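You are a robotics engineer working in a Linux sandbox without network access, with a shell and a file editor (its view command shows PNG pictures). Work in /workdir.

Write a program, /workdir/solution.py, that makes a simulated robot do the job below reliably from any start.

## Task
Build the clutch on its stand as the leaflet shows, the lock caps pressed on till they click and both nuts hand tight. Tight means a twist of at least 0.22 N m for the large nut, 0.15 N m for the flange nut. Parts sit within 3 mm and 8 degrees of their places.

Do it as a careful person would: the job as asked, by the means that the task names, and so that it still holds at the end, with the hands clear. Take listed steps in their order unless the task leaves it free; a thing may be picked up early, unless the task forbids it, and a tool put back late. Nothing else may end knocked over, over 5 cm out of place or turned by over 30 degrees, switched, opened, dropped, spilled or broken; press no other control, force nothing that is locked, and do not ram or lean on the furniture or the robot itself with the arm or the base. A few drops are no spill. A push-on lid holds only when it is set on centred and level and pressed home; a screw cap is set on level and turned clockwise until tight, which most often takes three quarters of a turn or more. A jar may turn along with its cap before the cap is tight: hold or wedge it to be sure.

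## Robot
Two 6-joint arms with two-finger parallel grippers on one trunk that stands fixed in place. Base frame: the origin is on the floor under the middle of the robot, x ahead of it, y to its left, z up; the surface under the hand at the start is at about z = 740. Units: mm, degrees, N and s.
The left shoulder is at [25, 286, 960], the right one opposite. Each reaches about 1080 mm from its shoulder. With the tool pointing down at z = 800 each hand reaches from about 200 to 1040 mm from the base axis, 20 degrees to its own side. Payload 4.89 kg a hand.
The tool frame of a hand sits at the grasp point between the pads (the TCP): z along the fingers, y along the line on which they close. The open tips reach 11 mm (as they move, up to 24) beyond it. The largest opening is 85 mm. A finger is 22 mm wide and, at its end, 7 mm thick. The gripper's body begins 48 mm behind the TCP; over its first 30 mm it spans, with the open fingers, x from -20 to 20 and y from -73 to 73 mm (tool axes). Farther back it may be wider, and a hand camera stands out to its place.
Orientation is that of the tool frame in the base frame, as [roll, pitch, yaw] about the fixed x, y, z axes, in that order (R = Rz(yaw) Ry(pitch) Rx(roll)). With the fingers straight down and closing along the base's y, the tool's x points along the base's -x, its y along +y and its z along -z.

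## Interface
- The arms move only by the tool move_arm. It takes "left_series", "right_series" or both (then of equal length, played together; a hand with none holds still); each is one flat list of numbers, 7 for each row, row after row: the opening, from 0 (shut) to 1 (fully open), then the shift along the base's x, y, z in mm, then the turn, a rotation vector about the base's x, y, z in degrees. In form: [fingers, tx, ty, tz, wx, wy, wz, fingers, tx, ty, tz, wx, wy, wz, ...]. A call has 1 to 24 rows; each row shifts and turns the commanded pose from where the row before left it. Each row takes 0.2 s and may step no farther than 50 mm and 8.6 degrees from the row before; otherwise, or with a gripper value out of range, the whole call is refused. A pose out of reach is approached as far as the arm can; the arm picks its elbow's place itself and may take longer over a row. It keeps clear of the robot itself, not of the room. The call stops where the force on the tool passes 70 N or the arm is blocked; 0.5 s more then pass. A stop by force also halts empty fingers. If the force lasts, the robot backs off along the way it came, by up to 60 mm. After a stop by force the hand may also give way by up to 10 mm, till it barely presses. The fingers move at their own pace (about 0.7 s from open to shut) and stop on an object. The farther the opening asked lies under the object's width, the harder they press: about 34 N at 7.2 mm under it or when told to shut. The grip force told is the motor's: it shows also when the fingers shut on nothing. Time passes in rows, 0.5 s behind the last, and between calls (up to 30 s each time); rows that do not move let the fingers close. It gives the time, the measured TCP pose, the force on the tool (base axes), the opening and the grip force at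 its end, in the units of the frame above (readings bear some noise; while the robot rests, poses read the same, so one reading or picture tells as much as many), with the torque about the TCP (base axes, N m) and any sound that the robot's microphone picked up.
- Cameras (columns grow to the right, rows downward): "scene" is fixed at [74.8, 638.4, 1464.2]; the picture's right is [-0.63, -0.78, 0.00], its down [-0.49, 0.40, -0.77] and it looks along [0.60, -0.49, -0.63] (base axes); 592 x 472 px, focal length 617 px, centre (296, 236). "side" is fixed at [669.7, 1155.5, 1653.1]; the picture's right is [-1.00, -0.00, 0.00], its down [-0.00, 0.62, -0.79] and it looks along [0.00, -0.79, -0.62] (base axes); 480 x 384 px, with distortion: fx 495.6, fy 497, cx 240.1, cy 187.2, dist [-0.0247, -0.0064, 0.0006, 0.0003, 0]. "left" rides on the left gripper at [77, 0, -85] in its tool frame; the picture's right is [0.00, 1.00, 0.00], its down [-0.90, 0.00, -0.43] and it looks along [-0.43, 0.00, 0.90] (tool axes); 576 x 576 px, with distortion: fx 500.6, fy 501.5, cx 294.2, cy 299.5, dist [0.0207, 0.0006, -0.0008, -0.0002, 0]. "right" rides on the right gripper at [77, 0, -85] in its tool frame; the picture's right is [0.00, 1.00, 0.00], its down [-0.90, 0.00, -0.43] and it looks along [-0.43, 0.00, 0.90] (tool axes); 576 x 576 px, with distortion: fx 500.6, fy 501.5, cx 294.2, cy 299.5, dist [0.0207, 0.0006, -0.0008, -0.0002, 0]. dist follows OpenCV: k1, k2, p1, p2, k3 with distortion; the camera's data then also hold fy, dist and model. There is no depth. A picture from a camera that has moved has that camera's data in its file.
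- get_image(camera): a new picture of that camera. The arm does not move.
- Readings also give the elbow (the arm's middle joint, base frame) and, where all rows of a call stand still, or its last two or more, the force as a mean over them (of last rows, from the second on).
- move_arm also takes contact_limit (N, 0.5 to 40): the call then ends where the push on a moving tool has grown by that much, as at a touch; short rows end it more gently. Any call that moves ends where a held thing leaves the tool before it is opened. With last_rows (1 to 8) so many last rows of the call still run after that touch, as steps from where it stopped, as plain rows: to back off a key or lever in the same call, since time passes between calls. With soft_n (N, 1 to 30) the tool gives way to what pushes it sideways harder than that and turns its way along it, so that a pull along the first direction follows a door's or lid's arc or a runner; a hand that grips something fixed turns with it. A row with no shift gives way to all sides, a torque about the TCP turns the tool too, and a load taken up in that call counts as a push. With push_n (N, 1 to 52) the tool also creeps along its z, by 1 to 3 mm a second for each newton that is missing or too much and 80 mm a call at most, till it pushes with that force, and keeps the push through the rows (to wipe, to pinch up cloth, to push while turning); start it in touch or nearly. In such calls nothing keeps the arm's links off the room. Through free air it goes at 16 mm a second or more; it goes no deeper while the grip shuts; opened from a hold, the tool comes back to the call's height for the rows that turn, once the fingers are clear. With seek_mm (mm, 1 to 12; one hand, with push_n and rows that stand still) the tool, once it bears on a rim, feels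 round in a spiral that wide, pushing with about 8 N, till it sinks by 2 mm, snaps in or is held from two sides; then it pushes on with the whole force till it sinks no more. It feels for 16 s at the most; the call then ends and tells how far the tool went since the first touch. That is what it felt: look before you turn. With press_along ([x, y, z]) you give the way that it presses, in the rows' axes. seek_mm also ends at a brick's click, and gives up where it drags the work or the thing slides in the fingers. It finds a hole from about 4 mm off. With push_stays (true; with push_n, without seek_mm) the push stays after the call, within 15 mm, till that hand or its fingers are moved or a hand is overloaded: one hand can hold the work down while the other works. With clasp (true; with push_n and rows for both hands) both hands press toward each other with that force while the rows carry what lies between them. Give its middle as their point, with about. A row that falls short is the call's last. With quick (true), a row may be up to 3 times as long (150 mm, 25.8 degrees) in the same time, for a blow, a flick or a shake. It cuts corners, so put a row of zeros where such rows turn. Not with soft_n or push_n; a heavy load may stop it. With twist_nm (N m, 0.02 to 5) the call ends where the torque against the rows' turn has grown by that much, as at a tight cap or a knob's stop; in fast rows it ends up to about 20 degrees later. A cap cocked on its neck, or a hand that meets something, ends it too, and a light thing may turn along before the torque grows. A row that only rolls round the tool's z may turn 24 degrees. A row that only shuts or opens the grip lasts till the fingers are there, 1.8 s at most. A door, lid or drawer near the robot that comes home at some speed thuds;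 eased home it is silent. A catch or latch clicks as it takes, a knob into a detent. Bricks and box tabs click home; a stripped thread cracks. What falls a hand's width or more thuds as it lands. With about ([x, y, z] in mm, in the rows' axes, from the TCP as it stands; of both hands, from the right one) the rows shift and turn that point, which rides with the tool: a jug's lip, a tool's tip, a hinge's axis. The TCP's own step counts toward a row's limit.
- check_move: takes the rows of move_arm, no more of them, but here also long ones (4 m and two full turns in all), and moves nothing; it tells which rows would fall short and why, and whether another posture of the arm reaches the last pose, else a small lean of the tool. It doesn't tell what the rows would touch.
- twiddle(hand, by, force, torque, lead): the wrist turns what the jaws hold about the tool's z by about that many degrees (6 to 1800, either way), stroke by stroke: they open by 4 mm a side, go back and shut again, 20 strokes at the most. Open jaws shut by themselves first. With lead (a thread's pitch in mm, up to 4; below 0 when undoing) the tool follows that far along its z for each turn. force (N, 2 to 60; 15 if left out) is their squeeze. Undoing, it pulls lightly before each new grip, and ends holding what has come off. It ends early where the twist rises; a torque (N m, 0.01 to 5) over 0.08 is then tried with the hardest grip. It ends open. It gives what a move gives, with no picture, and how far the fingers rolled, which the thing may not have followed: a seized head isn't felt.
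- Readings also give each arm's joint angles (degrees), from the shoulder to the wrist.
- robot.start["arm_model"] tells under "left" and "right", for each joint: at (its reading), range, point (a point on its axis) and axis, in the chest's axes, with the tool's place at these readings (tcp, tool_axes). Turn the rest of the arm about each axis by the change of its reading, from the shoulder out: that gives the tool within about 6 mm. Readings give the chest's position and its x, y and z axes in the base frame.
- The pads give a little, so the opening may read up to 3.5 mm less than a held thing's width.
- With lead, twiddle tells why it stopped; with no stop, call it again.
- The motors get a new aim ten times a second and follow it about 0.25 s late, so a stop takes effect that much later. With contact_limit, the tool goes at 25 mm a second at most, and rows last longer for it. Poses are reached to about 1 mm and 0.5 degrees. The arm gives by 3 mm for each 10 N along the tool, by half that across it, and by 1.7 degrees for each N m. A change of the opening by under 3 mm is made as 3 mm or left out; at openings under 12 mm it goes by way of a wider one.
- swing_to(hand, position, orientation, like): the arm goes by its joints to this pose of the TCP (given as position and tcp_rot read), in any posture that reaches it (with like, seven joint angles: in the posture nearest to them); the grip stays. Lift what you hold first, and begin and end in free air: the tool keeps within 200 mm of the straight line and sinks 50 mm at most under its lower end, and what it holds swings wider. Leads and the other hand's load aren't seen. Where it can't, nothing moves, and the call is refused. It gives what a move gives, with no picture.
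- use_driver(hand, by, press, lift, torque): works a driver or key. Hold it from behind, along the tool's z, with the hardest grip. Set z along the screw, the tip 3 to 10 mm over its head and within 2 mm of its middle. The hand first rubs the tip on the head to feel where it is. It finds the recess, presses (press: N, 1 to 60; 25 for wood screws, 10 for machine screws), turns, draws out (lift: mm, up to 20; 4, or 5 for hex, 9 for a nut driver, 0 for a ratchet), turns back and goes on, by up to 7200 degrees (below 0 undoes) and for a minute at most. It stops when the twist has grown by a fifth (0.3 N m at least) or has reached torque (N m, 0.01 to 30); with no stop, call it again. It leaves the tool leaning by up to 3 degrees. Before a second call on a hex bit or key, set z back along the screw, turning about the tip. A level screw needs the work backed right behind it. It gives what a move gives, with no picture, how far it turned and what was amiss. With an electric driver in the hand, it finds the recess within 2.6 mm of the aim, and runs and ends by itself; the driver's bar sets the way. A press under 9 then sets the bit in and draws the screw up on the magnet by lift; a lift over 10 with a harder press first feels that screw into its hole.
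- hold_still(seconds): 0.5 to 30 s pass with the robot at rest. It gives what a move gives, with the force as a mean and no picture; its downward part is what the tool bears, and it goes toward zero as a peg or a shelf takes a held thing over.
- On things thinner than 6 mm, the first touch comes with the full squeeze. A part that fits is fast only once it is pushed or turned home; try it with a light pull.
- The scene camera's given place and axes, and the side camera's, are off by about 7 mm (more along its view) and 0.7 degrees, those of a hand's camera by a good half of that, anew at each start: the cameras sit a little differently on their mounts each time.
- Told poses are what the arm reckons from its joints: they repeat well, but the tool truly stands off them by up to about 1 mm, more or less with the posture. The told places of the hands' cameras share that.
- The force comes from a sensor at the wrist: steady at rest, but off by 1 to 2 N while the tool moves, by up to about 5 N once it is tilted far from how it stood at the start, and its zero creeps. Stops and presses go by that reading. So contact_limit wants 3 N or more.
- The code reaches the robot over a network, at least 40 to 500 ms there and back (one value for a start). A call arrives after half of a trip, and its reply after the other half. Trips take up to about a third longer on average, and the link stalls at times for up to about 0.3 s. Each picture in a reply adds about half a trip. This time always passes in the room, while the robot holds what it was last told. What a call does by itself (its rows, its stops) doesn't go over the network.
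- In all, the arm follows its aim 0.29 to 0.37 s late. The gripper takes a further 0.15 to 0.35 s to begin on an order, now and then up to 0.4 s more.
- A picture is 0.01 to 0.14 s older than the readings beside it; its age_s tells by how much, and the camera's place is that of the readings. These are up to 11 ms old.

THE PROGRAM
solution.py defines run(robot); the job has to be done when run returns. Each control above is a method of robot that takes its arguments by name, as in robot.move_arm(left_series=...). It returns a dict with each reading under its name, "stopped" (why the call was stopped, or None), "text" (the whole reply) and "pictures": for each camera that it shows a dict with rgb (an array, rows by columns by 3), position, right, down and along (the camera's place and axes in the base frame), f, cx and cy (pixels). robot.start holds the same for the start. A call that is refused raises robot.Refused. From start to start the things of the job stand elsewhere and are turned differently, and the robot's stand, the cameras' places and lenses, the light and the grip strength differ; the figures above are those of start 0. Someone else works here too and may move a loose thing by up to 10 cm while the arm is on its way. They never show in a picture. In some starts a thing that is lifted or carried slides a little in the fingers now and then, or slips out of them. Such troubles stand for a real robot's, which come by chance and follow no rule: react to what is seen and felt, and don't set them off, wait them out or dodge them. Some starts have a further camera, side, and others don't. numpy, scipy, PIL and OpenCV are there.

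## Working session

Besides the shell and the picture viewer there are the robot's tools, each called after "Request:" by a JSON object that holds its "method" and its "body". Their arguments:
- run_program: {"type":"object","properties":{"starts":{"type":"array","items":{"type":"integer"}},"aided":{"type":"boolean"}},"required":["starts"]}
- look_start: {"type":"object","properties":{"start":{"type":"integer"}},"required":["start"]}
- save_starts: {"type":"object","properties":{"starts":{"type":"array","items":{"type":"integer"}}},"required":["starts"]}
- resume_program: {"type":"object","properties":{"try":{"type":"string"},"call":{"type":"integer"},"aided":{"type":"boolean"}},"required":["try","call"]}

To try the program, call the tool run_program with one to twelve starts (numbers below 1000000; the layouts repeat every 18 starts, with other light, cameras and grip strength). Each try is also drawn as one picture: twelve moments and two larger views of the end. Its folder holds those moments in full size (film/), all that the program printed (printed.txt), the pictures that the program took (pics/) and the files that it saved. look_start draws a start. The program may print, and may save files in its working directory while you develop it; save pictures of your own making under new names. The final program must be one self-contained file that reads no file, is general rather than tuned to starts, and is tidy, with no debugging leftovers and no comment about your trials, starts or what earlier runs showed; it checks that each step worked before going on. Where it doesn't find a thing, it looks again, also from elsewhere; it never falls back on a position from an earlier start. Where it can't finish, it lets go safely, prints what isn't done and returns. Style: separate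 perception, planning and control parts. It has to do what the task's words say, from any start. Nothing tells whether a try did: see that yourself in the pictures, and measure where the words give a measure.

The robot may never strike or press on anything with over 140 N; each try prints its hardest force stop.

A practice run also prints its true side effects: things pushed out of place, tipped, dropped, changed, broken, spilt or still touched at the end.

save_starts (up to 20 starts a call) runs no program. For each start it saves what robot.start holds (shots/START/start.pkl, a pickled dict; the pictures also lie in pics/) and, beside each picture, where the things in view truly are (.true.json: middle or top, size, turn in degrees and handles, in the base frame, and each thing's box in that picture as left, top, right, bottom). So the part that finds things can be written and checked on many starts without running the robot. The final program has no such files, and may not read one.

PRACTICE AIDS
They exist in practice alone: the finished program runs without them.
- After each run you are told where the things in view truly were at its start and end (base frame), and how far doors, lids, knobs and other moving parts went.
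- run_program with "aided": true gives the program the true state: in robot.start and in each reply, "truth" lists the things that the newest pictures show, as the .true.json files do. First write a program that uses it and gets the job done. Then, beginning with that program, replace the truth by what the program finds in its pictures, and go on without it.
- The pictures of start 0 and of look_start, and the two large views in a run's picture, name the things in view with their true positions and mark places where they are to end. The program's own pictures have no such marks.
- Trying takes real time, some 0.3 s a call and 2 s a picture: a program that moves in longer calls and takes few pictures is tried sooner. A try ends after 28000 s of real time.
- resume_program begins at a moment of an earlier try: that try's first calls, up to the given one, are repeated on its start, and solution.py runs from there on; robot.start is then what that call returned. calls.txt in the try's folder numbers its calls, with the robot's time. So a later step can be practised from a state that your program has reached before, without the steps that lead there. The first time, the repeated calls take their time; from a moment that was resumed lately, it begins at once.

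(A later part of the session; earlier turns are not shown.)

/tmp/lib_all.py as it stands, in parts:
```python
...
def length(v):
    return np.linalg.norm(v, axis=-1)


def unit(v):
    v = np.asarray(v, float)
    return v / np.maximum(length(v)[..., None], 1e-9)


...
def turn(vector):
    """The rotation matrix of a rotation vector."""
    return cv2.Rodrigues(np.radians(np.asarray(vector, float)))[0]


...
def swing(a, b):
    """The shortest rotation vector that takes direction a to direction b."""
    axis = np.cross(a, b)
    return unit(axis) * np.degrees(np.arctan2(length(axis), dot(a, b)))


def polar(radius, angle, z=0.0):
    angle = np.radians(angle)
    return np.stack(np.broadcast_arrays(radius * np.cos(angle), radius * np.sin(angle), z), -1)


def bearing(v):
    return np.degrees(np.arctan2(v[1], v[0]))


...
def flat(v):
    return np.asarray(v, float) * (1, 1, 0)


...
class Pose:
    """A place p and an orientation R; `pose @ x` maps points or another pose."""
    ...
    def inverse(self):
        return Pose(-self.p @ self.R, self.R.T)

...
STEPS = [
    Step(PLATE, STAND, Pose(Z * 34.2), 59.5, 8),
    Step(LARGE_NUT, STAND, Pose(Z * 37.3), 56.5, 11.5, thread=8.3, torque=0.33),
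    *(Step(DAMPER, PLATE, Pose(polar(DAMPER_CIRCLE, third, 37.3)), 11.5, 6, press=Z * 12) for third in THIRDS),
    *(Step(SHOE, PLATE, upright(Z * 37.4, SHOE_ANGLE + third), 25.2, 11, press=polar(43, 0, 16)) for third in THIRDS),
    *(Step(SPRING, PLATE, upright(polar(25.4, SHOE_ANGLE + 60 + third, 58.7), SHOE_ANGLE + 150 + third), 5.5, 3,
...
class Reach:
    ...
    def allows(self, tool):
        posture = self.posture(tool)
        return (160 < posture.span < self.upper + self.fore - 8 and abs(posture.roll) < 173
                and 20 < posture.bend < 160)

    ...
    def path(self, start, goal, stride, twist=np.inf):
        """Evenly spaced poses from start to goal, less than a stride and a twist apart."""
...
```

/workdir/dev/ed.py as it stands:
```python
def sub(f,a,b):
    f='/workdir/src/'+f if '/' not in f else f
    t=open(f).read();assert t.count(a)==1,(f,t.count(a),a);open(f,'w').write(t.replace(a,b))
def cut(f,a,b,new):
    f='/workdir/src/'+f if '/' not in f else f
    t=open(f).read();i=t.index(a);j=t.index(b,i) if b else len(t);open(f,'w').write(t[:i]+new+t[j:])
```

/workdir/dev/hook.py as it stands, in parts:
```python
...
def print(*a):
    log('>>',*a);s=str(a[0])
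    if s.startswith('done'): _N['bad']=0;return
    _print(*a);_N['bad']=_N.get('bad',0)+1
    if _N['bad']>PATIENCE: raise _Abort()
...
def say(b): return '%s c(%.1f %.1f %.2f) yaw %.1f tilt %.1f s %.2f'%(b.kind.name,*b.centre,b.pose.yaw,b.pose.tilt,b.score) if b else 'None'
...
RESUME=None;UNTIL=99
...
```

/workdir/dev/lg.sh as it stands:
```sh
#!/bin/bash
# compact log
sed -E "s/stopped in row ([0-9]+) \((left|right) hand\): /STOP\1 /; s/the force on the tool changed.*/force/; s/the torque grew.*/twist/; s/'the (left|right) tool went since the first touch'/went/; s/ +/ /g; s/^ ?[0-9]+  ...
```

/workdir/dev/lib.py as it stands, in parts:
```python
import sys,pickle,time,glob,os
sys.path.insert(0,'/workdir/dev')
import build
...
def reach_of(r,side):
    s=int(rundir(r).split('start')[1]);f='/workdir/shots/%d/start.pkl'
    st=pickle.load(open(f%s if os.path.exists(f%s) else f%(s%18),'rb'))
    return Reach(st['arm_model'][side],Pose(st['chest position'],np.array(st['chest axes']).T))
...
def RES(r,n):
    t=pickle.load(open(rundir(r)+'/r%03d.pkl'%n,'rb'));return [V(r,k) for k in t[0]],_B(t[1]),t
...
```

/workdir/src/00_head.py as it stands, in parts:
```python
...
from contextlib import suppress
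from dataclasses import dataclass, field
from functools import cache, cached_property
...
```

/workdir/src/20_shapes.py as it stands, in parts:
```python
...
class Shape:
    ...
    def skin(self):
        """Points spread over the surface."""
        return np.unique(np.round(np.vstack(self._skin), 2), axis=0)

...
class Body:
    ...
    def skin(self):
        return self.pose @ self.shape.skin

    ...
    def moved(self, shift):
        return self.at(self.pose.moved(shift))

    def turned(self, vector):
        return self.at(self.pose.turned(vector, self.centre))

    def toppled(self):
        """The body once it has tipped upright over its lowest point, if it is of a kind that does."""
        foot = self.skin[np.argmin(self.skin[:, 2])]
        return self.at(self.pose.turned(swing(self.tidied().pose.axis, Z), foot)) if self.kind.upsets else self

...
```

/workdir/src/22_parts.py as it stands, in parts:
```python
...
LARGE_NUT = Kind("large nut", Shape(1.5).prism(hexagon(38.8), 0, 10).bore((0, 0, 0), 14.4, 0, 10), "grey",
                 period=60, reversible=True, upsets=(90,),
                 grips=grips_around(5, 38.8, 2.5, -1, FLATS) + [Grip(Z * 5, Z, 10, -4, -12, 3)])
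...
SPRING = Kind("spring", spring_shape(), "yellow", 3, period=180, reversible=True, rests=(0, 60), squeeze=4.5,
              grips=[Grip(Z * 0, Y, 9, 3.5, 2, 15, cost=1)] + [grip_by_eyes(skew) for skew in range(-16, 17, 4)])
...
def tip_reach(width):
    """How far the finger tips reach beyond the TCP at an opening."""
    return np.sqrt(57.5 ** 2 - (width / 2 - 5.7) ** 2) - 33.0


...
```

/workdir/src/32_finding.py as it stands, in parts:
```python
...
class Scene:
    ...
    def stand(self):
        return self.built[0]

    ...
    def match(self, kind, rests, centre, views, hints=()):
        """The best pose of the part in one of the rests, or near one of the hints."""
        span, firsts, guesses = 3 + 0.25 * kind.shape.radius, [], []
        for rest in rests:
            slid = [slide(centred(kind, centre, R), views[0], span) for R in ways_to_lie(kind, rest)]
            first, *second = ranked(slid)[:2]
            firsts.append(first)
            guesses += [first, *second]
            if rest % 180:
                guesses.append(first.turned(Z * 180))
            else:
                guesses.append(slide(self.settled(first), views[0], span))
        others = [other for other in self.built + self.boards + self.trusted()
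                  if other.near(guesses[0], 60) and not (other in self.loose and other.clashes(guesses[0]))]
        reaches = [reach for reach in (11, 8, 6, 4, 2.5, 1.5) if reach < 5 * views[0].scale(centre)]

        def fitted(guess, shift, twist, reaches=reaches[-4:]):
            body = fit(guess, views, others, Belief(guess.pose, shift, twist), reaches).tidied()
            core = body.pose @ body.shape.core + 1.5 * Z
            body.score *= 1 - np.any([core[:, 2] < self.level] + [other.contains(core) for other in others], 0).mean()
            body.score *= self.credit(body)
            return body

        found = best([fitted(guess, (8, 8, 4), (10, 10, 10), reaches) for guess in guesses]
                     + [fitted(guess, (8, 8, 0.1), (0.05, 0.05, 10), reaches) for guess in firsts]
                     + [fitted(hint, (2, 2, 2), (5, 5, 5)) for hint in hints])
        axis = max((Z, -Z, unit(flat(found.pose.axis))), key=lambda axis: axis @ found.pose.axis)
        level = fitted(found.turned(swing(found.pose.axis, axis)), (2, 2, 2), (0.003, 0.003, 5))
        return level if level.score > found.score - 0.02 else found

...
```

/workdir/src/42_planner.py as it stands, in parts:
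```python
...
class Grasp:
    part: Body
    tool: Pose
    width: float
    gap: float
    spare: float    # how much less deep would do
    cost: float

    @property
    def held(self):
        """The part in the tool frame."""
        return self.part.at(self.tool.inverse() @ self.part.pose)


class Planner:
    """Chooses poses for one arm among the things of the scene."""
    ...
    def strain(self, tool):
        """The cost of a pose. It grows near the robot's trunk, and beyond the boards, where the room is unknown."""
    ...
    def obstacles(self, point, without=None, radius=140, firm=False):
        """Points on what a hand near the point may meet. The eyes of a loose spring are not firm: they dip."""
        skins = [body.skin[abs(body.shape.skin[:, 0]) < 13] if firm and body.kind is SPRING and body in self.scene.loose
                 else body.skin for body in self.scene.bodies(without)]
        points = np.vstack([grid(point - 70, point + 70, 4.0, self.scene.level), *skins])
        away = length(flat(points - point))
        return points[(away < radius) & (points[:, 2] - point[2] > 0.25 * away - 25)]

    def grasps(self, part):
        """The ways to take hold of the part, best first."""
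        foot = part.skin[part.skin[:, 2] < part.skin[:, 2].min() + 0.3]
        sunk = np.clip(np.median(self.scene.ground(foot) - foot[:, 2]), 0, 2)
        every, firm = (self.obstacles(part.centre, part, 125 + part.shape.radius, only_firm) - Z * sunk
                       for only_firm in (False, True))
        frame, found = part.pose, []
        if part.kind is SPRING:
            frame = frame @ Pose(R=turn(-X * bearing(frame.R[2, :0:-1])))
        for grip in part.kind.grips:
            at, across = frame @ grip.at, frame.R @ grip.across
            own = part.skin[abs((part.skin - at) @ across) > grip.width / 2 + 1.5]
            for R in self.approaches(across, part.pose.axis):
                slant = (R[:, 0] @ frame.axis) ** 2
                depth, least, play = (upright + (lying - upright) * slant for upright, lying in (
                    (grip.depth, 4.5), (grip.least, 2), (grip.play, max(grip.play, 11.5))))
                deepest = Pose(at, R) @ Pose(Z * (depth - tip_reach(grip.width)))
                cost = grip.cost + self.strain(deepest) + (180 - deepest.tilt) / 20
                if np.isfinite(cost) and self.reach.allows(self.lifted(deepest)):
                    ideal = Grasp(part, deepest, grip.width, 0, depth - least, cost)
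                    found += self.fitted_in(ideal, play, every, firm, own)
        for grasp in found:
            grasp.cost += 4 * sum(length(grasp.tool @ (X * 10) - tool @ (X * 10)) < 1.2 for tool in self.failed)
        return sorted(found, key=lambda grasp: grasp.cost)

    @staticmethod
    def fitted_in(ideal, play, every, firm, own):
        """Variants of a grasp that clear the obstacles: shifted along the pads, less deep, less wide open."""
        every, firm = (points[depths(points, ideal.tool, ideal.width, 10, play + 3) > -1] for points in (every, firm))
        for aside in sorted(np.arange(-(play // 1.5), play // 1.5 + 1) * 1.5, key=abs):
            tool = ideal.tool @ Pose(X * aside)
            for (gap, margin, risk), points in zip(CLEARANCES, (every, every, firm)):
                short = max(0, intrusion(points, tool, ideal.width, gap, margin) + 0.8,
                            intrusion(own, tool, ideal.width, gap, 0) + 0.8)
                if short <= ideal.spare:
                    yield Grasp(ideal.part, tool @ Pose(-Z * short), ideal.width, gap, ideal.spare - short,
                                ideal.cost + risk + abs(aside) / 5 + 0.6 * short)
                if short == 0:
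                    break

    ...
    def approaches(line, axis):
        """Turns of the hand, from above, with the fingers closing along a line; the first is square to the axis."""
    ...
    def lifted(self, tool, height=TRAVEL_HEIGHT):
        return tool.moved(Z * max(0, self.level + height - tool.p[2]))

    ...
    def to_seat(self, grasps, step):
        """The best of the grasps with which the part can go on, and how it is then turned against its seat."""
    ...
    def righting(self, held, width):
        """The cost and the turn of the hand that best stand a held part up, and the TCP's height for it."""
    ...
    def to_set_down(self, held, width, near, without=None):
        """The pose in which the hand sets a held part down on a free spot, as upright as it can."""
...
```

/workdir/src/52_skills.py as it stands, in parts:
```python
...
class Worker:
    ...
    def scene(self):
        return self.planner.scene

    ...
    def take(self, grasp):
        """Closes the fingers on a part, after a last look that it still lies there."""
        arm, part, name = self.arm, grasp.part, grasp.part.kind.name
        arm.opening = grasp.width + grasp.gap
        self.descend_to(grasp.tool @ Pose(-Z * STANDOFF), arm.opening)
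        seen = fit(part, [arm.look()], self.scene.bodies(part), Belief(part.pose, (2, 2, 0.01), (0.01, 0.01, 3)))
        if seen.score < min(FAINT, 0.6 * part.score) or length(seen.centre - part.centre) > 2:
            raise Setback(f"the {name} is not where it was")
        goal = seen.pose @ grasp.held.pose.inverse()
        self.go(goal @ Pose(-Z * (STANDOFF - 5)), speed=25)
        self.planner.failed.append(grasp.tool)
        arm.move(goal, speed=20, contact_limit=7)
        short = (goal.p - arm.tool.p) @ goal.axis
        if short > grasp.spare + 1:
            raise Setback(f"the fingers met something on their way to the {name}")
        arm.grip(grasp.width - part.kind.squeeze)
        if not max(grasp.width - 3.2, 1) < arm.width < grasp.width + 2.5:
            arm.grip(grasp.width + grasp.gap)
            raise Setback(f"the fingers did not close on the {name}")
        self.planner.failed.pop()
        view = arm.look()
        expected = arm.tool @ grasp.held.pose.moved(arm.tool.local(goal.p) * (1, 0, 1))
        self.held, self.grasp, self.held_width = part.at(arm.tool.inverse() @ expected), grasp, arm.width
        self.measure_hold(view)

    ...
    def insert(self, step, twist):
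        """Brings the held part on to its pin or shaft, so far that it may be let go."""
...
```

Request:
{"method": "run_program", "body": {"starts": [76,78,79,80,82,83]}}

```text
start 76: the program ran to its end; ended at 1028 s after 457 calls; force stops 0; side effects: none; picture: runs/042_start76/film.png
truly, at the start (base frame, mm): clutch stand middle [623.0, 21.0, 787.0], turned -6.0 degrees; drive plate middle [648.0, 246.0, 777.0], turned -91.0 degrees; clutch drum middle [652.0, 390.0, 771.0], turned -91.0 degrees; retaining ring middle [523.0, 478.0, 752.0], turned 88.0 degrees; brass spacer middle [520.0, 146.0, 747.0], turned -16.0 degrees; thick washer middle [467.0, 282.0, 761.0], turned -91.0 degrees; clutch shoe middle [623.0, -340.0, 762.0], turned 131.0 degrees; clutch spring middle [403.0, -364.0, 753.0], turned 111.0 degrees; clutch shoe middle [531.0, -280.0, 762.0], turned -174.0 degrees; rubber damper middle [714.0, -248.0, 746.0], turned 125.0 degrees; clutch spring middle [441.0, -312.0, 753.0], turned 178.0 degrees; clutch shoe middle [576.0, -455.0, 758.0], turned 173.0 degrees; rubber damper middle [677.0, -467.0, 746.0], turned -8.0 degrees; clutch spring middle [413.0, -154.0, 753.0], turned -13.0 degrees; large nut middle [541.0, 245.0, 754.0], turned 175.0 degrees; flange nut middle [431.0, 221.0, 755.0], turned 78.0 degrees
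truly, at the end (base frame, mm): clutch stand middle [623.0, 21.0, 787.0], turned -6.0 degrees; drive plate middle [623.0, 22.0, 788.0], turned -123.0 degrees; clutch drum middle [652.0, 390.0, 771.0], turned -91.0 degrees; retaining ring middle [523.0, 478.0, 752.0], turned 88.0 degrees; brass spacer middle [520.0, 146.0, 747.0], turned -16.0 degrees; thick washer middle [467.0, 282.0, 761.0], turned -91.0 degrees; clutch shoe middle [645.0, 49.0, 790.0], turned 49.0 degrees; rubber damper middle [625.0, 64.0, 783.0], turned 99.0 degrees; clutch spring middle [403.0, -364.0, 753.0], turned 111.0 degrees; clutch shoe middle [587.0, 27.0, 790.0], turned 169.0 degrees; rubber damper middle [584.0, 2.0, 783.0], turned 151.0 degrees; clutch spring middle [441.0, -312.0, 753.0], turned 178.0 degrees; clutch shoe middle [636.0, -11.0, 790.0], turned -70.0 degrees; clutch spring middle [413.0, -154.0, 753.0], turned -13.0 degrees; large nut middle [623.0, 21.0, 782.0], turned 32.0 degrees; flange nut middle [431.0, 221.0, 755.0], turned 78.0 degrees
cannot go on: Unfinished('enough')
not done: spring, spring, spring, retaining ring, lock cap, lock cap, lock cap, spacer, drum, washer, flange nut

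start 78: the program ran to its end; ended at 980 s after 405 calls; force stops 0; side effects: none; picture: runs/042_start78/film.png
truly, at the start (base frame, mm): clutch stand middle [691.0, 38.0, 787.0], turned -177.0 degrees; drive plate middle [732.0, 248.0, 777.0], turned -90.0 degrees; clutch drum middle [764.0, 408.0, 771.0], turned 98.0 degrees; retaining ring middle [547.0, 463.0, 754.0], turned 112.0 degrees; brass spacer middle [600.0, 149.0, 747.0], turned -129.0 degrees; thick washer middle [550.0, 280.0, 761.0], turned -90.0 degrees; clutch shoe middle [774.0, -179.0, 762.0], turned 83.0 degrees; rubber damper middle [825.0, -383.0, 746.0], turned -19.0 degrees; clutch spring middle [558.0, -364.0, 753.0], turned 74.0 degrees; clutch shoe middle [697.0, -270.0, 762.0], turned 70.0 degrees; rubber damper middle [518.0, -315.0, 755.0], turned 75.0 degrees; clutch spring middle [503.0, -250.0, 753.0], turned -91.0 degrees; clutch shoe middle [736.0, -358.0, 762.0], turned -90.0 degrees; clutch spring middle [639.0, -403.0, 753.0], turned -115.0 degrees; large nut middle [551.0, 285.0, 754.0], turned -145.0 degrees; flange nut middle [623.0, 232.0, 755.0], turned 135.0 degrees
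truly, at the end (base frame, mm): clutch stand middle [691.0, 38.0, 787.0], turned -177.0 degrees; drive plate middle [691.0, 38.0, 788.0], turned -115.0 degrees; clutch drum middle [764.0, 408.0, 771.0], turned 98.0 degrees; retaining ring middle [547.0, 463.0, 754.0], turned 112.0 degrees; brass spacer middle [600.0, 149.0, 747.0], turned -129.0 degrees; thick washer middle [553.0, 349.0, 750.0], turned -158.0 degrees; clutch shoe middle [709.0, 68.0, 790.0], turned 57.0 degrees; clutch spring middle [558.0, -364.0, 753.0], turned 74.0 degrees; clutch shoe middle [655.0, 39.0, 790.0], turned 177.0 degrees; clutch spring middle [503.0, -250.0, 753.0], turned -91.0 degrees; clutch shoe middle [708.0, 7.0, 790.0], turned -63.0 degrees; clutch spring middle [639.0, -403.0, 753.0], turned -115.0 degrees; large nut middle [691.0, 38.0, 782.0], turned 32.0 degrees; flange nut middle [623.0, 232.0, 755.0], turned 135.0 degrees; lock cap middle [510.0, -170.0, 754.0], turned 87.0 degrees; lock cap middle [815.0, -315.0, 745.0], turned -100.0 degrees
cannot go on: Unfinished('enough')
not done: spring, spring, spring, retaining ring, lock cap, lock cap, lock cap, spacer, drum, washer, flange nut

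start 79: the program ran to its end; ended at 344 s after 160 calls; force stops 0; side effects: none; picture: runs/042_start79/film.png
truly, at the start (base frame, mm): clutch stand middle [797.0, 25.0, 787.0], turned 46.0 degrees; drive plate middle [858.0, 240.0, 777.0], turned -92.0 degrees; clutch drum middle [941.0, 388.0, 771.0], turned -4.0 degrees; retaining ring middle [743.0, 465.0, 753.0], turned -49.0 degrees; brass spacer middle [750.0, 210.0, 756.0], turned -92.0 degrees; thick washer middle [678.0, 277.0, 761.0], turned -92.0 degrees; clutch shoe middle [863.0, -160.0, 762.0], turned 139.0 degrees; rubber damper middle [636.0, -258.0, 746.0], turned -111.0 degrees; clutch spring middle [692.0, -422.0, 744.0], turned 1.0 degrees; clutch shoe middle [873.0, -273.0, 762.0], turned -145.0 degrees; rubber damper middle [682.0, -219.0, 755.0], turned -1.0 degrees; clutch spring middle [726.0, -250.0, 753.0], turned -109.0 degrees; clutch shoe middle [869.0, -355.0, 762.0], turned 92.0 degrees; rubber damper middle [912.0, -438.0, 746.0], turned 23.0 degrees; clutch spring middle [777.0, -408.0, 753.0], turned 113.0 degrees; large nut middle [738.0, 343.0, 754.0], turned 109.0 degrees
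truly, at the end (base frame, mm): clutch stand middle [797.0, 25.0, 787.0], turned 46.0 degrees; drive plate middle [796.0, 24.0, 788.0], turned -120.0 degrees; clutch drum middle [941.0, 388.0, 771.0], turned -4.0 degrees; retaining ring middle [743.0, 465.0, 753.0], turned -49.0 degrees; brass spacer middle [750.0, 210.0, 756.0], turned -92.0 degrees; thick washer middle [678.0, 277.0, 761.0], turned -92.0 degrees; clutch shoe middle [863.0, -160.0, 762.0], turned 139.0 degrees; rubber damper middle [636.0, -258.0, 746.0], turned -111.0 degrees; clutch spring middle [692.0, -422.0, 744.0], turned 1.0 degrees; clutch shoe middle [873.0, -273.0, 762.0], turned -145.0 degrees; rubber damper middle [682.0, -219.0, 755.0], turned -1.0 degrees; clutch spring middle [726.0, -250.0, 753.0], turned -109.0 degrees; clutch shoe middle [869.0, -355.0, 762.0], turned 92.0 degrees; clutch spring middle [777.0, -408.0, 753.0], turned 113.0 degrees; large nut middle [793.0, 25.0, 789.0], turned -120.0 degrees; flange nut middle [670.0, 189.0, 755.0], turned 167.0 degrees
cannot go on: Unfinished('the large nut would not go on')
not done: large nut, damper, damper, damper, shoe, shoe, shoe, spring, spring, spring, retaining ring, lock cap, lock cap, lock cap, spacer, drum, washer, flange nut

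start 80: the program ran to its end; ended at 1129 s after 449 calls; force stops 0; side effects: none; picture: runs/042_start80/film.png
truly, at the start (base frame, mm): clutch stand middle [606.0, -114.0, 787.0], turned 57.0 degrees; drive plate middle [629.0, 161.0, 777.0], turned -84.0 degrees; clutch drum middle [614.0, 304.0, 771.0], turned -84.0 degrees; retaining ring middle [448.0, 329.0, 754.0], turned 160.0 degrees; brass spacer middle [516.0, 28.0, 747.0], turned -85.0 degrees; thick washer middle [445.0, 174.0, 761.0], turned -84.0 degrees; clutch shoe middle [636.0, -288.0, 762.0], turned -90.0 degrees; rubber damper middle [447.0, -232.0, 746.0], turned 30.0 degrees; clutch spring middle [571.0, -264.0, 753.0], turned 85.0 degrees; clutch shoe middle [616.0, -377.0, 762.0], turned -102.0 degrees; rubber damper middle [424.0, -406.0, 755.0], turned 57.0 degrees; clutch spring middle [418.0, -351.0, 753.0], turned 141.0 degrees; clutch shoe middle [636.0, -458.0, 762.0], turned -90.0 degrees; rubber damper middle [643.0, -530.0, 746.0], turned -20.0 degrees; clutch spring middle [475.0, -497.0, 753.0], turned 29.0 degrees; large nut middle [706.0, 195.0, 752.0], turned -21.0 degrees
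truly, at the end (base frame, mm): clutch stand middle [606.0, -114.0, 787.0], turned 57.0 degrees; drive plate middle [606.0, -114.0, 788.0], turned -65.0 degrees; clutch drum middle [614.0, 304.0, 771.0], turned -84.0 degrees; retaining ring middle [448.0, 329.0, 754.0], turned 160.0 degrees; brass spacer middle [516.0, 28.0, 747.0], turned -85.0 degrees; thick washer middle [445.0, 174.0, 761.0], turned -84.0 degrees; clutch shoe middle [641.0, -121.0, 790.0], turned -12.0 degrees; rubber damper middle [571.0, -90.0, 783.0], turned 127.0 degrees; clutch spring middle [571.0, -264.0, 753.0], turned 85.0 degrees; clutch shoe middle [594.0, -81.0, 790.0], turned 108.0 degrees; rubber damper middle [645.0, -96.0, 783.0], turned 98.0 degrees; clutch spring middle [418.0, -351.0, 753.0], turned 141.0 degrees; clutch shoe middle [582.0, -141.0, 790.0], turned -133.0 degrees; rubber damper middle [602.0, -157.0, 783.0], turned 14.0 degrees; clutch spring middle [475.0, -497.0, 753.0], turned 28.0 degrees; large nut middle [606.0, -114.0, 782.0], turned 91.0 degrees
cannot go on: Unfinished('enough')
not done: spring, spring, spring, retaining ring, lock cap, lock cap, lock cap, spacer, drum, washer, flange nut

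start 82: the program ran to its end; ended at 847 s after 363 calls; force stops 0; side effects: none; picture: runs/042_start82/film.png
truly, at the start (base frame, mm): clutch stand middle [486.0, 21.0, 787.0], turned -4.0 degrees; drive plate middle [577.0, 249.0, 777.0], turned -90.0 degrees; clutch drum middle [678.0, 381.0, 769.0], turned -180.0 degrees; retaining ring middle [401.0, 428.0, 754.0], turned -62.0 degrees; brass spacer middle [557.0, 134.0, 747.0], turned -65.0 degrees; thick washer middle [395.0, 281.0, 761.0], turned -90.0 degrees; clutch shoe middle [586.0, -188.0, 762.0], turned -90.0 degrees; rubber damper middle [498.0, -148.0, 755.0], turned -172.0 degrees; clutch spring middle [361.0, -365.0, 753.0], turned 165.0 degrees; clutch shoe middle [625.0, -304.0, 762.0], turned 100.0 degrees; rubber damper middle [466.0, -209.0, 755.0], turned 120.0 degrees; clutch spring middle [389.0, -231.0, 753.0], turned -90.0 degrees; clutch shoe middle [612.0, -460.0, 758.0], turned 177.0 degrees; rubber damper middle [491.0, -417.0, 755.0], turned -124.0 degrees; clutch spring middle [406.0, -440.0, 744.0], turned 34.0 degrees; large nut middle [409.0, 238.0, 754.0], turned 38.0 degrees
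truly, at the end (base frame, mm): clutch stand middle [486.0, 21.0, 787.0], turned -4.0 degrees; drive plate middle [486.0, 21.0, 788.0], turned -100.0 degrees; clutch drum middle [678.0, 381.0, 769.0], turned -180.0 degrees; retaining ring middle [401.0, 428.0, 754.0], turned -62.0 degrees; brass spacer middle [557.0, 134.0, 747.0], turned -65.0 degrees; thick washer middle [395.0, 281.0, 761.0], turned -90.0 degrees; clutch shoe middle [452.0, 13.0, 790.0], turned -167.0 degrees; clutch spring middle [361.0, -365.0, 753.0], turned 165.0 degrees; clutch shoe middle [511.0, -4.0, 790.0], turned -48.0 degrees; rubber damper middle [458.0, -11.0, 783.0], turned 144.0 degrees; clutch spring middle [389.0, -231.0, 753.0], turned -90.0 degrees; clutch shoe middle [496.0, 56.0, 790.0], turned 72.0 degrees; clutch spring middle [406.0, -440.0, 744.0], turned 34.0 degrees; large nut middle [486.0, 21.0, 782.0], turned 91.0 degrees; flange nut middle [476.0, 232.0, 755.0], turned -62.0 degrees; lock cap middle [607.0, -135.0, 746.0], turned -3.0 degrees
cannot go on: Unfinished('enough')
not done: spring, spring, spring, retaining ring, lock cap, lock cap, lock cap, spacer, drum, washer, flange nut

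start 83: the program ran to its end; ended at 1006 s after 395 calls; force stops 0; side effects: none; picture: runs/042_start83/film.png
truly, at the start (base frame, mm): clutch stand middle [707.0, 64.0, 787.0], turned -154.0 degrees; drive plate middle [682.0, 248.0, 777.0], turned -90.0 degrees; clutch drum middle [760.0, 431.0, 768.0], turned 96.0 degrees; retaining ring middle [480.0, 432.0, 754.0], turned -20.0 degrees; brass spacer middle [552.0, 135.0, 747.0], turned 142.0 degrees; thick washer middle [500.0, 280.0, 761.0], turned -90.0 degrees; clutch shoe middle [611.0, -134.0, 761.0], turned 26.0 degrees; clutch spring middle [454.0, -164.0, 753.0], turned -75.0 degrees; clutch shoe middle [467.0, -284.0, 762.0], turned 4.0 degrees; rubber damper middle [679.0, -233.0, 755.0], turned -73.0 degrees; clutch spring middle [537.0, -311.0, 756.0], turned 78.0 degrees; clutch shoe middle [666.0, -385.0, 762.0], turned 104.0 degrees; rubber damper middle [595.0, -360.0, 755.0], turned -90.0 degrees; clutch spring middle [767.0, -365.0, 744.0], turned -92.0 degrees; large nut middle [575.0, 280.0, 754.0], turned -90.0 degrees; flange nut middle [478.0, 212.0, 755.0], turned 56.0 degrees
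truly, at the end (base frame, mm): clutch stand middle [707.0, 64.0, 787.0], turned -154.0 degrees; drive plate middle [707.0, 64.0, 788.0], turned -109.0 degrees; clutch drum middle [760.0, 431.0, 768.0], turned 96.0 degrees; retaining ring middle [480.0, 432.0, 754.0], turned -20.0 degrees; brass spacer middle [552.0, 135.0, 747.0], turned 142.0 degrees; thick washer middle [500.0, 280.0, 761.0], turned -90.0 degrees; clutch shoe middle [803.0, -18.0, 755.0], turned 179.0 degrees; clutch spring middle [454.0, -164.0, 753.0], turned -75.0 degrees; clutch shoe middle [728.0, 35.0, 790.0], turned -57.0 degrees; clutch spring middle [537.0, -311.0, 756.0], turned 78.0 degrees; clutch shoe middle [672.0, 61.0, 790.0], turned -175.0 degrees; clutch spring middle [767.0, -365.0, 744.0], turned -92.0 degrees; large nut middle [707.0, 64.0, 782.0], turned 17.0 degrees; flange nut middle [478.0, 212.0, 755.0], turned 56.0 degrees; lock cap middle [762.0, -334.0, 745.0], turned -139.0 degrees; lock cap middle [563.0, -407.0, 754.0], turned 1.0 degrees
cannot go on: Unfinished('the shoe would not go on')
not done: shoe, spring, spring, spring, retaining ring, lock cap, lock cap, lock cap, spacer, drum, washer, flange nut
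```

```bash
cd /workdir; for s in 76 78 80 82; do echo == $s; W=100 dev/lg.sh 042_start$s | awk '/DROP shoe/{f=1} f' | awk '/ take /{print l} /rec/{l=$0} /DROP|>>/&&!/slipped|laying|sit right/{print}' | sed -E 's/^[0-9]+ //; s/rec \[[0-9, ]*\]//'; done; echo == 83;  W=120 dev/lg.sh 042_start83 | grep -v track | awk '/STEP 7/{f=1} f' | head -32 | tail -27; echo == 79; W=130 dev/lg.sh 042_start79 | grep -v track | awk '/DROP large/{f=1} f' | head -12
```

```text
== 76
c285 DROP shoe [-26.43 -78.74 116.82]
c300  shoe c(531.0 -279.1 762.99) yaw -174.2 tilt 0.0 s 0.82 d [-0.13 0.27 0.35] g
c323  shoe c(576.8 -454.5 758.87) yaw 173.6 tilt 6.7 s 0.72 d [-0.13 -0.03 0.07] g
c332 DROP shoe [6.23 -76.12 122.51]
c347  shoe c(631.8 -69.8 753.54) yaw -83.6 tilt 0.0 s 0.83 d [-0.12 -0.06 -0.83] g
c370  shoe c(560.0 -91.5 759.45) yaw 152.4 tilt 90.0 s 0.63 d [-0.82 0.22 0.06] ga
c386  shoe c(544.4 -68.6 753.65) yaw 65.4 tilt 0.0 s 0.86 d [8.22 15.25 -0.85] gap
c394 DROP shoe [-28.37 -31.37 116.45]
c419  shoe c(542.0 -61.2 758.60) yaw 23.4 tilt 90.0 s 0.71 d [-0.77 0.1 -1.5 ] gap
c436  shoe c(530.0 -66.9 753.71) yaw -120.7 tilt 0.0 s 0.85 d [4.2 7.76 0.49] gap 
c455 >> cannot go on: Unfinished('enough')
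c457 >> not done: spring, spring, spring, retaining ring, lock cap, lock cap, lock cap, spacer,
== 78
c279 DROP shoe [-30.27 -27.69 116.92]
c294  shoe c(697.9 -270.5 762.84) yaw 69.6 tilt 0.0 s 0.83 d [-0.12 -0.08 -0.01] g
c317  shoe c(626.3 -145.2 762.74) yaw -80.7 tilt 0.0 s 0.80 d [0.7 -0.44 -0.42] ga
c325 DROP shoe [-18.26 -96.4 87.26]
c340  shoe c(672.0 -63.2 753.87) yaw -102.7 tilt 0.0 s 0.83 d [0.43 -0.15 0.01] ga
c362  shoe c(774.4 -179.9 762.89) yaw 82.9 tilt 0.0 s 0.84 d [-0.33 0.38 0.17] gap
c370 DROP shoe [25.94 1.95 117.07]
c385  shoe c(783.8 79.4 753.68) yaw -5.6 tilt 0.0 s 0.83 d [-0.1 0.15 0.12] gap 0.
c403 >> cannot go on: Unfinished('enough')
c405 >> not done: spring, spring, spring, retaining ring, lock cap, lock cap, lock cap, spacer, 
== 80
c232 DROP shoe [-12.62 32.4 98.99]
c247  shoe c(591.2 -88.4 804.99) yaw 100.7 tilt 22.2 s 0.85 d [0.02 -0.07 0.38] ga
c267 >> off its seat again: damper
c275  damper c(541.4 -59.4 745.75) yaw 141.9 tilt 0.0 s 0.73 d [0.13 -0.08 0.37] g
c299  shoe c(615.1 -376.8 762.60) yaw -101.7 tilt 0.0 s 0.80 d [0.16 0.09 -0.18] g
c323  shoe c(609.5 8.3 753.21) yaw 89.1 tilt 0.0 s 0.85 d [0.17 -0.21 -0.56] gap 0
c333 DROP shoe [-8.34 43.37 117.42]
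c361  shoe c(596.1 -67.0 807.55) yaw 156.9 tilt 0.0 s 0.84 d [-0.1 -0.1 -0.03] gap
c381  shoe c(610.0 7.9 753.36) yaw 90.6 tilt 0.0 s 0.85 d [-0.15 -0.58 0.04] gap 0
c406  shoe c(635.6 -287.4 762.40) yaw -90.0 tilt 0.0 s 0.83 d [-0.18 0.26 -0.09] 
c414 DROP shoe [32. -89.51 117.63]
c429  shoe c(638.0 -201.8 753.62) yaw -68.2 tilt 0.0 s 0.85 d [0. -0.15 0.21] gap
c447 >> cannot go on: Unfinished('enough')
c449 >> not done: spring, spring, spring, retaining ring, lock cap, lock cap, lock cap, spacer,
== 82
c235 DROP shoe [-12.2 -41.5 117.27]
c250  shoe c(410.8 -124.7 759.39) yaw -63.5 tilt 14.1 s 0.81 d [-0.12 -0.24 0.12] 
c272  shoe c(625.9 -303.4 762.33) yaw 99.5 tilt 0.0 s 0.86 d [0.5 -0.04 -1.26] gap
c281 DROP shoe [63.9 -135.33 79.37]
c296  shoe c(554.2 -120.0 759.76) yaw 13.2 tilt 8.9 s 0.85 d [-0. -0.1 -0.15] gap 
c318  shoe c(612.2 -458.9 758.73) yaw 177.5 tilt 8.7 s 0.68 d [-1.69 0.64 1.99] ga
c327 DROP shoe [34.89 -90.01 112.92]
c342  shoe c(524.7 -116.1 758.75) yaw 41.2 tilt 10.2 s 0.85 d [0.1 0.21 0.14] gap 
c361 >> cannot go on: Unfinished('enough')
c363 >> not done: spring, spring, spring, retaining ring, lock cap, lock cap, lock cap, spacer, 
== 83
804 c330 STEP 7 shoe
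814 c334 rec [332, 334] shoe c(803.5 -17.6 755.71) yaw -1.8 tilt 139.1 s 0.72 d [-0.33 0.01 0.6 ] gap 0.7
814 c334 >> there is no way to take the shoe
828 c339 rec [337, 339] shoe c(701.5 92.0 812.56) yaw 70.0 tilt 31.1 s 0.15 d [-21.42 -5.06 22.05] gap 14.1
842 c343 rec [341, 343] shoe c(803.6 -17.7 755.46) yaw -2.1 tilt 139.2 s 0.73 d [0.08 -0.09 -0.25] gap 0.5
842 c343 >> there is no way to take the shoe
856 c348 rec [346, 348] shoe c(701.0 92.7 811.27) yaw 71.3 tilt 29.3 s 0.12 d [-21.77 -4.6 20.76] gap 13.7
868 c352 rec [350, 352] shoe c(803.6 -17.6 755.45) yaw -1.7 tilt 139.0 s 0.71 d [0.02 0.07 -0.01] gap 0.4
868 c352 >> there is no way to take the shoe
882 c357 rec [355, 357] shoe c(712.1 85.2 809.82) yaw 52.8 tilt 0.0 s 0.12 d [-10.72 -11.87 19.32] gap 19.6
894 c361 rec [359, 361] shoe c(803.8 -17.5 755.53) yaw -2.0 tilt 139.1 s 0.72 d [0.15 0.1 0.08] gap 0.5
894 c361 >> there is no way to take the shoe
908 c366 rec [364, 366] shoe c(707.6 95.4 794.00) yaw 73.9 tilt 0.0 s 0.02 d [-14.98 -1.63 3.49] gap 3.8
921 c370 rec [368, 370] shoe c(803.6 -17.7 755.51) yaw -1.8 tilt 139.2 s 0.73 d [-0.13 -0.15 -0.03] gap 0.5
921 c370 >> there is no way to take the shoe
937 c375 rec [373, 375] shoe c(706.8 89.9 804.47) yaw 66.0 tilt 0.0 s 0.08 d [-15.97 -7.16 13.97] gap 14.2
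950 c379 rec [377, 379] shoe c(803.7 -17.8 755.56) yaw -2.0 tilt 139.2 s 0.73 d [0.09 -0.08 0.05] gap 0.6
950 c379 >> there is no way to take the shoe
964 c384 rec [382, 384] shoe c(702.2 101.2 806.30) yaw 74.4 tilt 0.0 s 0.05 d [-20.64 4.15 15.8 ] gap 16.1
979 c388 rec [386, 388] shoe c(803.7 -17.8 755.19) yaw -1.9 tilt 139.2 s 0.72 d [-0.02 -0.01 -0.37] gap 0.2
979 c388 >> there is no way to take the shoe
993 c393 rec [391, 393] shoe c(705.3 89.7 805.44) yaw 67.5 tilt 0.0 s 0.10 d [-17.48 -7.27 14.93] gap 15.2
993 c393 >> cannot go on: Unfinished('the shoe would not go on')
1006 c395 >> not done: shoe, spring, spring, spring, retaining ring, lock cap, lock cap, lock cap, spacer, drum, washer,
1006 c395 END 18:39:41
== 79
203 c93 DROP large nut [0.23 0.08 118.58]
205 c94 >> the large nut has slipped from the fingers
217 c100 rec [98, 100] drive plate c(795.5 24.0 789.79) yaw 89.8 tilt 0.0 s 0.71 d [0.04 -0.02 -0.07] gap -59.3
217 c100 rec [98, 100] large nut c(792.8 24.4 789.96) yaw 28.2 tilt 21.7 s 0.85 d [-3.15 0.13 6.14] gap -57.0
217 c100 >> the large nut does not sit right
226 c104 rec [102, 104] large nut c(792.7 24.6 789.87) yaw 28.2 tilt 21.1 s 0.83 d [-0.08 0.26 -0.1 ] gap -56.9
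226 c104 >> there is no way to take the large nut
235 c109 rec [107, 109] drive plate c(795.3 24.1 789.99) yaw 89.8 tilt 0.0 s 0.72 d [-0.02 -0.01 0.21] gap -59.1
235 c109 rec [107, 109] large nut c(793.3 27.4 787.73) yaw 30.5 tilt 28.0 s 0.46 d [-2.55 2.99 3.91] gap -61.8
245 c113 rec [111, 113] large nut c(792.7 24.5 790.08) yaw 28.2 tilt 21.8 s 0.86 d [-0.04 -0.18 0.21] gap -56.9
245 c113 >> there is no way to take the large nut
254 c118 rec [116, 118] drive plate c(795.3 24.2 789.83) yaw 89.8 tilt 0.0 s 0.74 d [0.01 0.02 -0.17] gap -59.3
```

```bash
cd /workdir; cat > /tmp/e.py <<'E'
import sys,re;sys.path.insert(0,'/workdir/dev')
from ed import *
sub('20_shapes.py','''    def toppled(self):''','''    def squared(self, most=45.0):
        """The body turned toward lying level or on edge, whichever is nearer."""
        axis = self.pose.axis
        lean = min((swing(axis, goal) for goal in (Z * np.sign(axis[2]), polar(1, bearing(axis)))), key=length)
        return self.turned(unit(lean) * min(length(lean), most))

    def toppled(self):''')
sub('20_shapes.py','Z * np.sign(axis[2])','np.copysign(Z, axis[2])')
sub('32_finding.py','''        axis = max((Z, -Z, unit(flat(found.pose.axis))), key=lambda axis: axis @ found.pose.axis)
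        level = fitted(found.turned(swing(found.pose.axis, axis)), (2, 2, 2), (0.003, 0.003, 5))
''','''        level = fitted(found.squared(), (2, 2, 2), (0.003, 0.003, 5))
''')
sub('42_planner.py','''    part: Body
    tool: Pose
''','''    part: Body
    gripped: Body   # the part as it will be once the fingers have closed
    tool: Pose
''')
sub('42_planner.py','self.part.at(self.tool.inverse() @ self.part.pose)','self.part.at(self.tool.inverse() @ self.gripped.pose)')
cut('42_planner.py','''        frame, found = part.pose, []''','''        for grasp in found:''','''        found = [grasp for gripped, risk in self.ways_to_yield(part)
                 for ideal, play, own in self.ideal_grasps(part, gripped, risk)
                 for grasp in self.fitted_in(ideal, play, every, firm, own)]
''')
sub('42_planner.py','''    @staticmethod
    def fitted_in''','''    def ways_to_yield(self, part):
        """The part as it lies and, if it is askew, as closing fingers may square it up; each with a cost."""
        squared, off = part.squared(25), flat(self.scene.stand.centre - part.centre)
        askew = length(swing(part.pose.axis, squared.pose.axis)) > 8 and part.kind is not SPRING
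        return [(part, 0)] + askew * [(squared.moved(off) if length(off) < 8 else squared, 10)]

    def ideal_grasps(self, part, gripped, risk):
        """Grasps within reach, without regard to other things; each with its play and the part's own obstacles."""
        frame = gripped.pose
        if part.kind is SPRING:
            frame = frame @ Pose(R=turn(-X * bearing(frame.R[2, :0:-1])))
        for grip in part.kind.grips:
            at, across = frame @ grip.at, frame.R @ grip.across
            own = gripped.skin[abs((gripped.skin - at) @ across) > grip.width / 2 + 1.5]
            for R in self.approaches(across, gripped.pose.axis):
                slant = (R[:, 0] @ frame.axis) ** 2
                depth, least, play = (upright + (lying - upright) * slant for upright, lying in (
                    (grip.depth, 4.5), (grip.least, 2), (grip.play, max(grip.play, 11.5))))
                deepest = Pose(at, R) @ Pose(Z * (depth - tip_reach(grip.width)))
                cost = risk + grip.cost + self.strain(deepest) + (180 - deepest.tilt) / 20
                if np.isfinite(cost) and self.reach.allows(self.lifted(deepest)):
                    yield Grasp(part, gripped, deepest, grip.width, 0, depth - least, cost), play, own

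    @staticmethod
    def fitted_in''')
sub('42_planner.py','''                    yield Grasp(ideal.part, tool @ Pose(-Z * short), ideal.width, gap, ideal.spare - short,
                                ideal.cost + risk + abs(aside) / 5 + 0.6 * short)''','''                    yield replace(ideal, tool=tool @ Pose(-Z * short), gap=gap, spare=ideal.spare - short,
                                  cost=ideal.cost + risk + abs(aside) / 5 + 0.6 * short)''')
sub('00_head.py','dataclass, field','dataclass, field, replace')
sub('52_skills.py','goal = seen.pose @ grasp.held.pose.inverse()','goal = seen.pose @ part.pose.inverse() @ grasp.tool')
E
python3 /tmp/e.py; awk 'length>120' src/*.py; dev/py /tmp/c.py
cat > /tmp/a.py <<'E'
exec(open('/workdir/dev/lib.py').read())
for R,n,side in(((42,83),332,'right'),((42,79),102,'left')):
    vs,b,_=RES(R,n);sc=vs[0].scene;sc.loose.append(b);pl=Planner(reach_of(R,side),sc);t=time.time()
    G=pl.grasps(b);print(say(b),len(G))
    if b.kind is LARGE_NUT: p=pl.to_seat(G,STEPS[1]);print(p and (p[0].cost,p[0].gap,p[0].spare,p[0].tool.p));continue
    G.sort(key=lambda g:g.cost+pl.righting(g.held,g.width)[0])
    for g in islice(filter(pl.open_above,G),2):
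        rc,Rr,h=pl.righting(g.held,g.width);T=pl.to_set_down(g.held,g.width,b.centre,b)
        print('   w %.0f gap %d cost %.1f spare %.1f lean %.0f | right %.1f lean %.0f tilt %.0f h %.0f'%(g.width,g.gap,g.cost,g.spare,180-g.tool.tilt,rc,180-Pose(R=Rr).tilt,Pose(R=Rr@g.held.pose.R).tilt,h),T and (T.p,'%.1f'%pl.strain(T)),'%.0fs'%(time.time()-t))
E
dev/py /tmp/a.py; grep -h STEP runs/042_start83/log.txt | tail -1;  grep -h STEP runs/039_start{76,84,78}/log.txt | grep shoe
cat > /tmp/t.py <<'E'
PATIENCE=12;UNTIL=8;RESUME='042_start83/s07.pkl'
E
cd dev; python3 build.py hook.py /tmp/t.py
```

```text
unused __matmul__
shoe c(803.53 -17.62 755.71) yaw -1.8 tilt 139.1 s 0.72 32
   w 33 gap 10 cost 19.6 spare 1.7 lean 34 | right 11.4 lean 75 tilt 75 h 47 (array([640.33, -54.67, 787.35]), '0.2') 2s
   w 33 gap 10 cost 19.9 spare 1.7 lean 34 | right 11.4 lean 75 tilt 75 h 46 (array([640.53, -55.01, 785.9 ]), '0.2') 3s
large nut c(792.74 24.65 789.87) yaw 28.2 tilt 21.1 s 0.83 628
(np.float64(11.566288231298257), 10, np.float64(1.0318174179833273), array([795.97,  24.25, 812.68]))
 982  804 c330 STEP 7 shoe
 686  514 c246 STEP 5 shoe
 849  658 c315 STEP 6 shoe
1093  878 c413 STEP 7 shoe
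 724  577 c244 STEP 5 shoe
 846  681 c291 STEP 6 shoe
 958  787 c339 STEP 7 shoe
 769  616 c250 STEP 5 shoe
 950  790 c322 STEP 6 shoe
2425 lines
```

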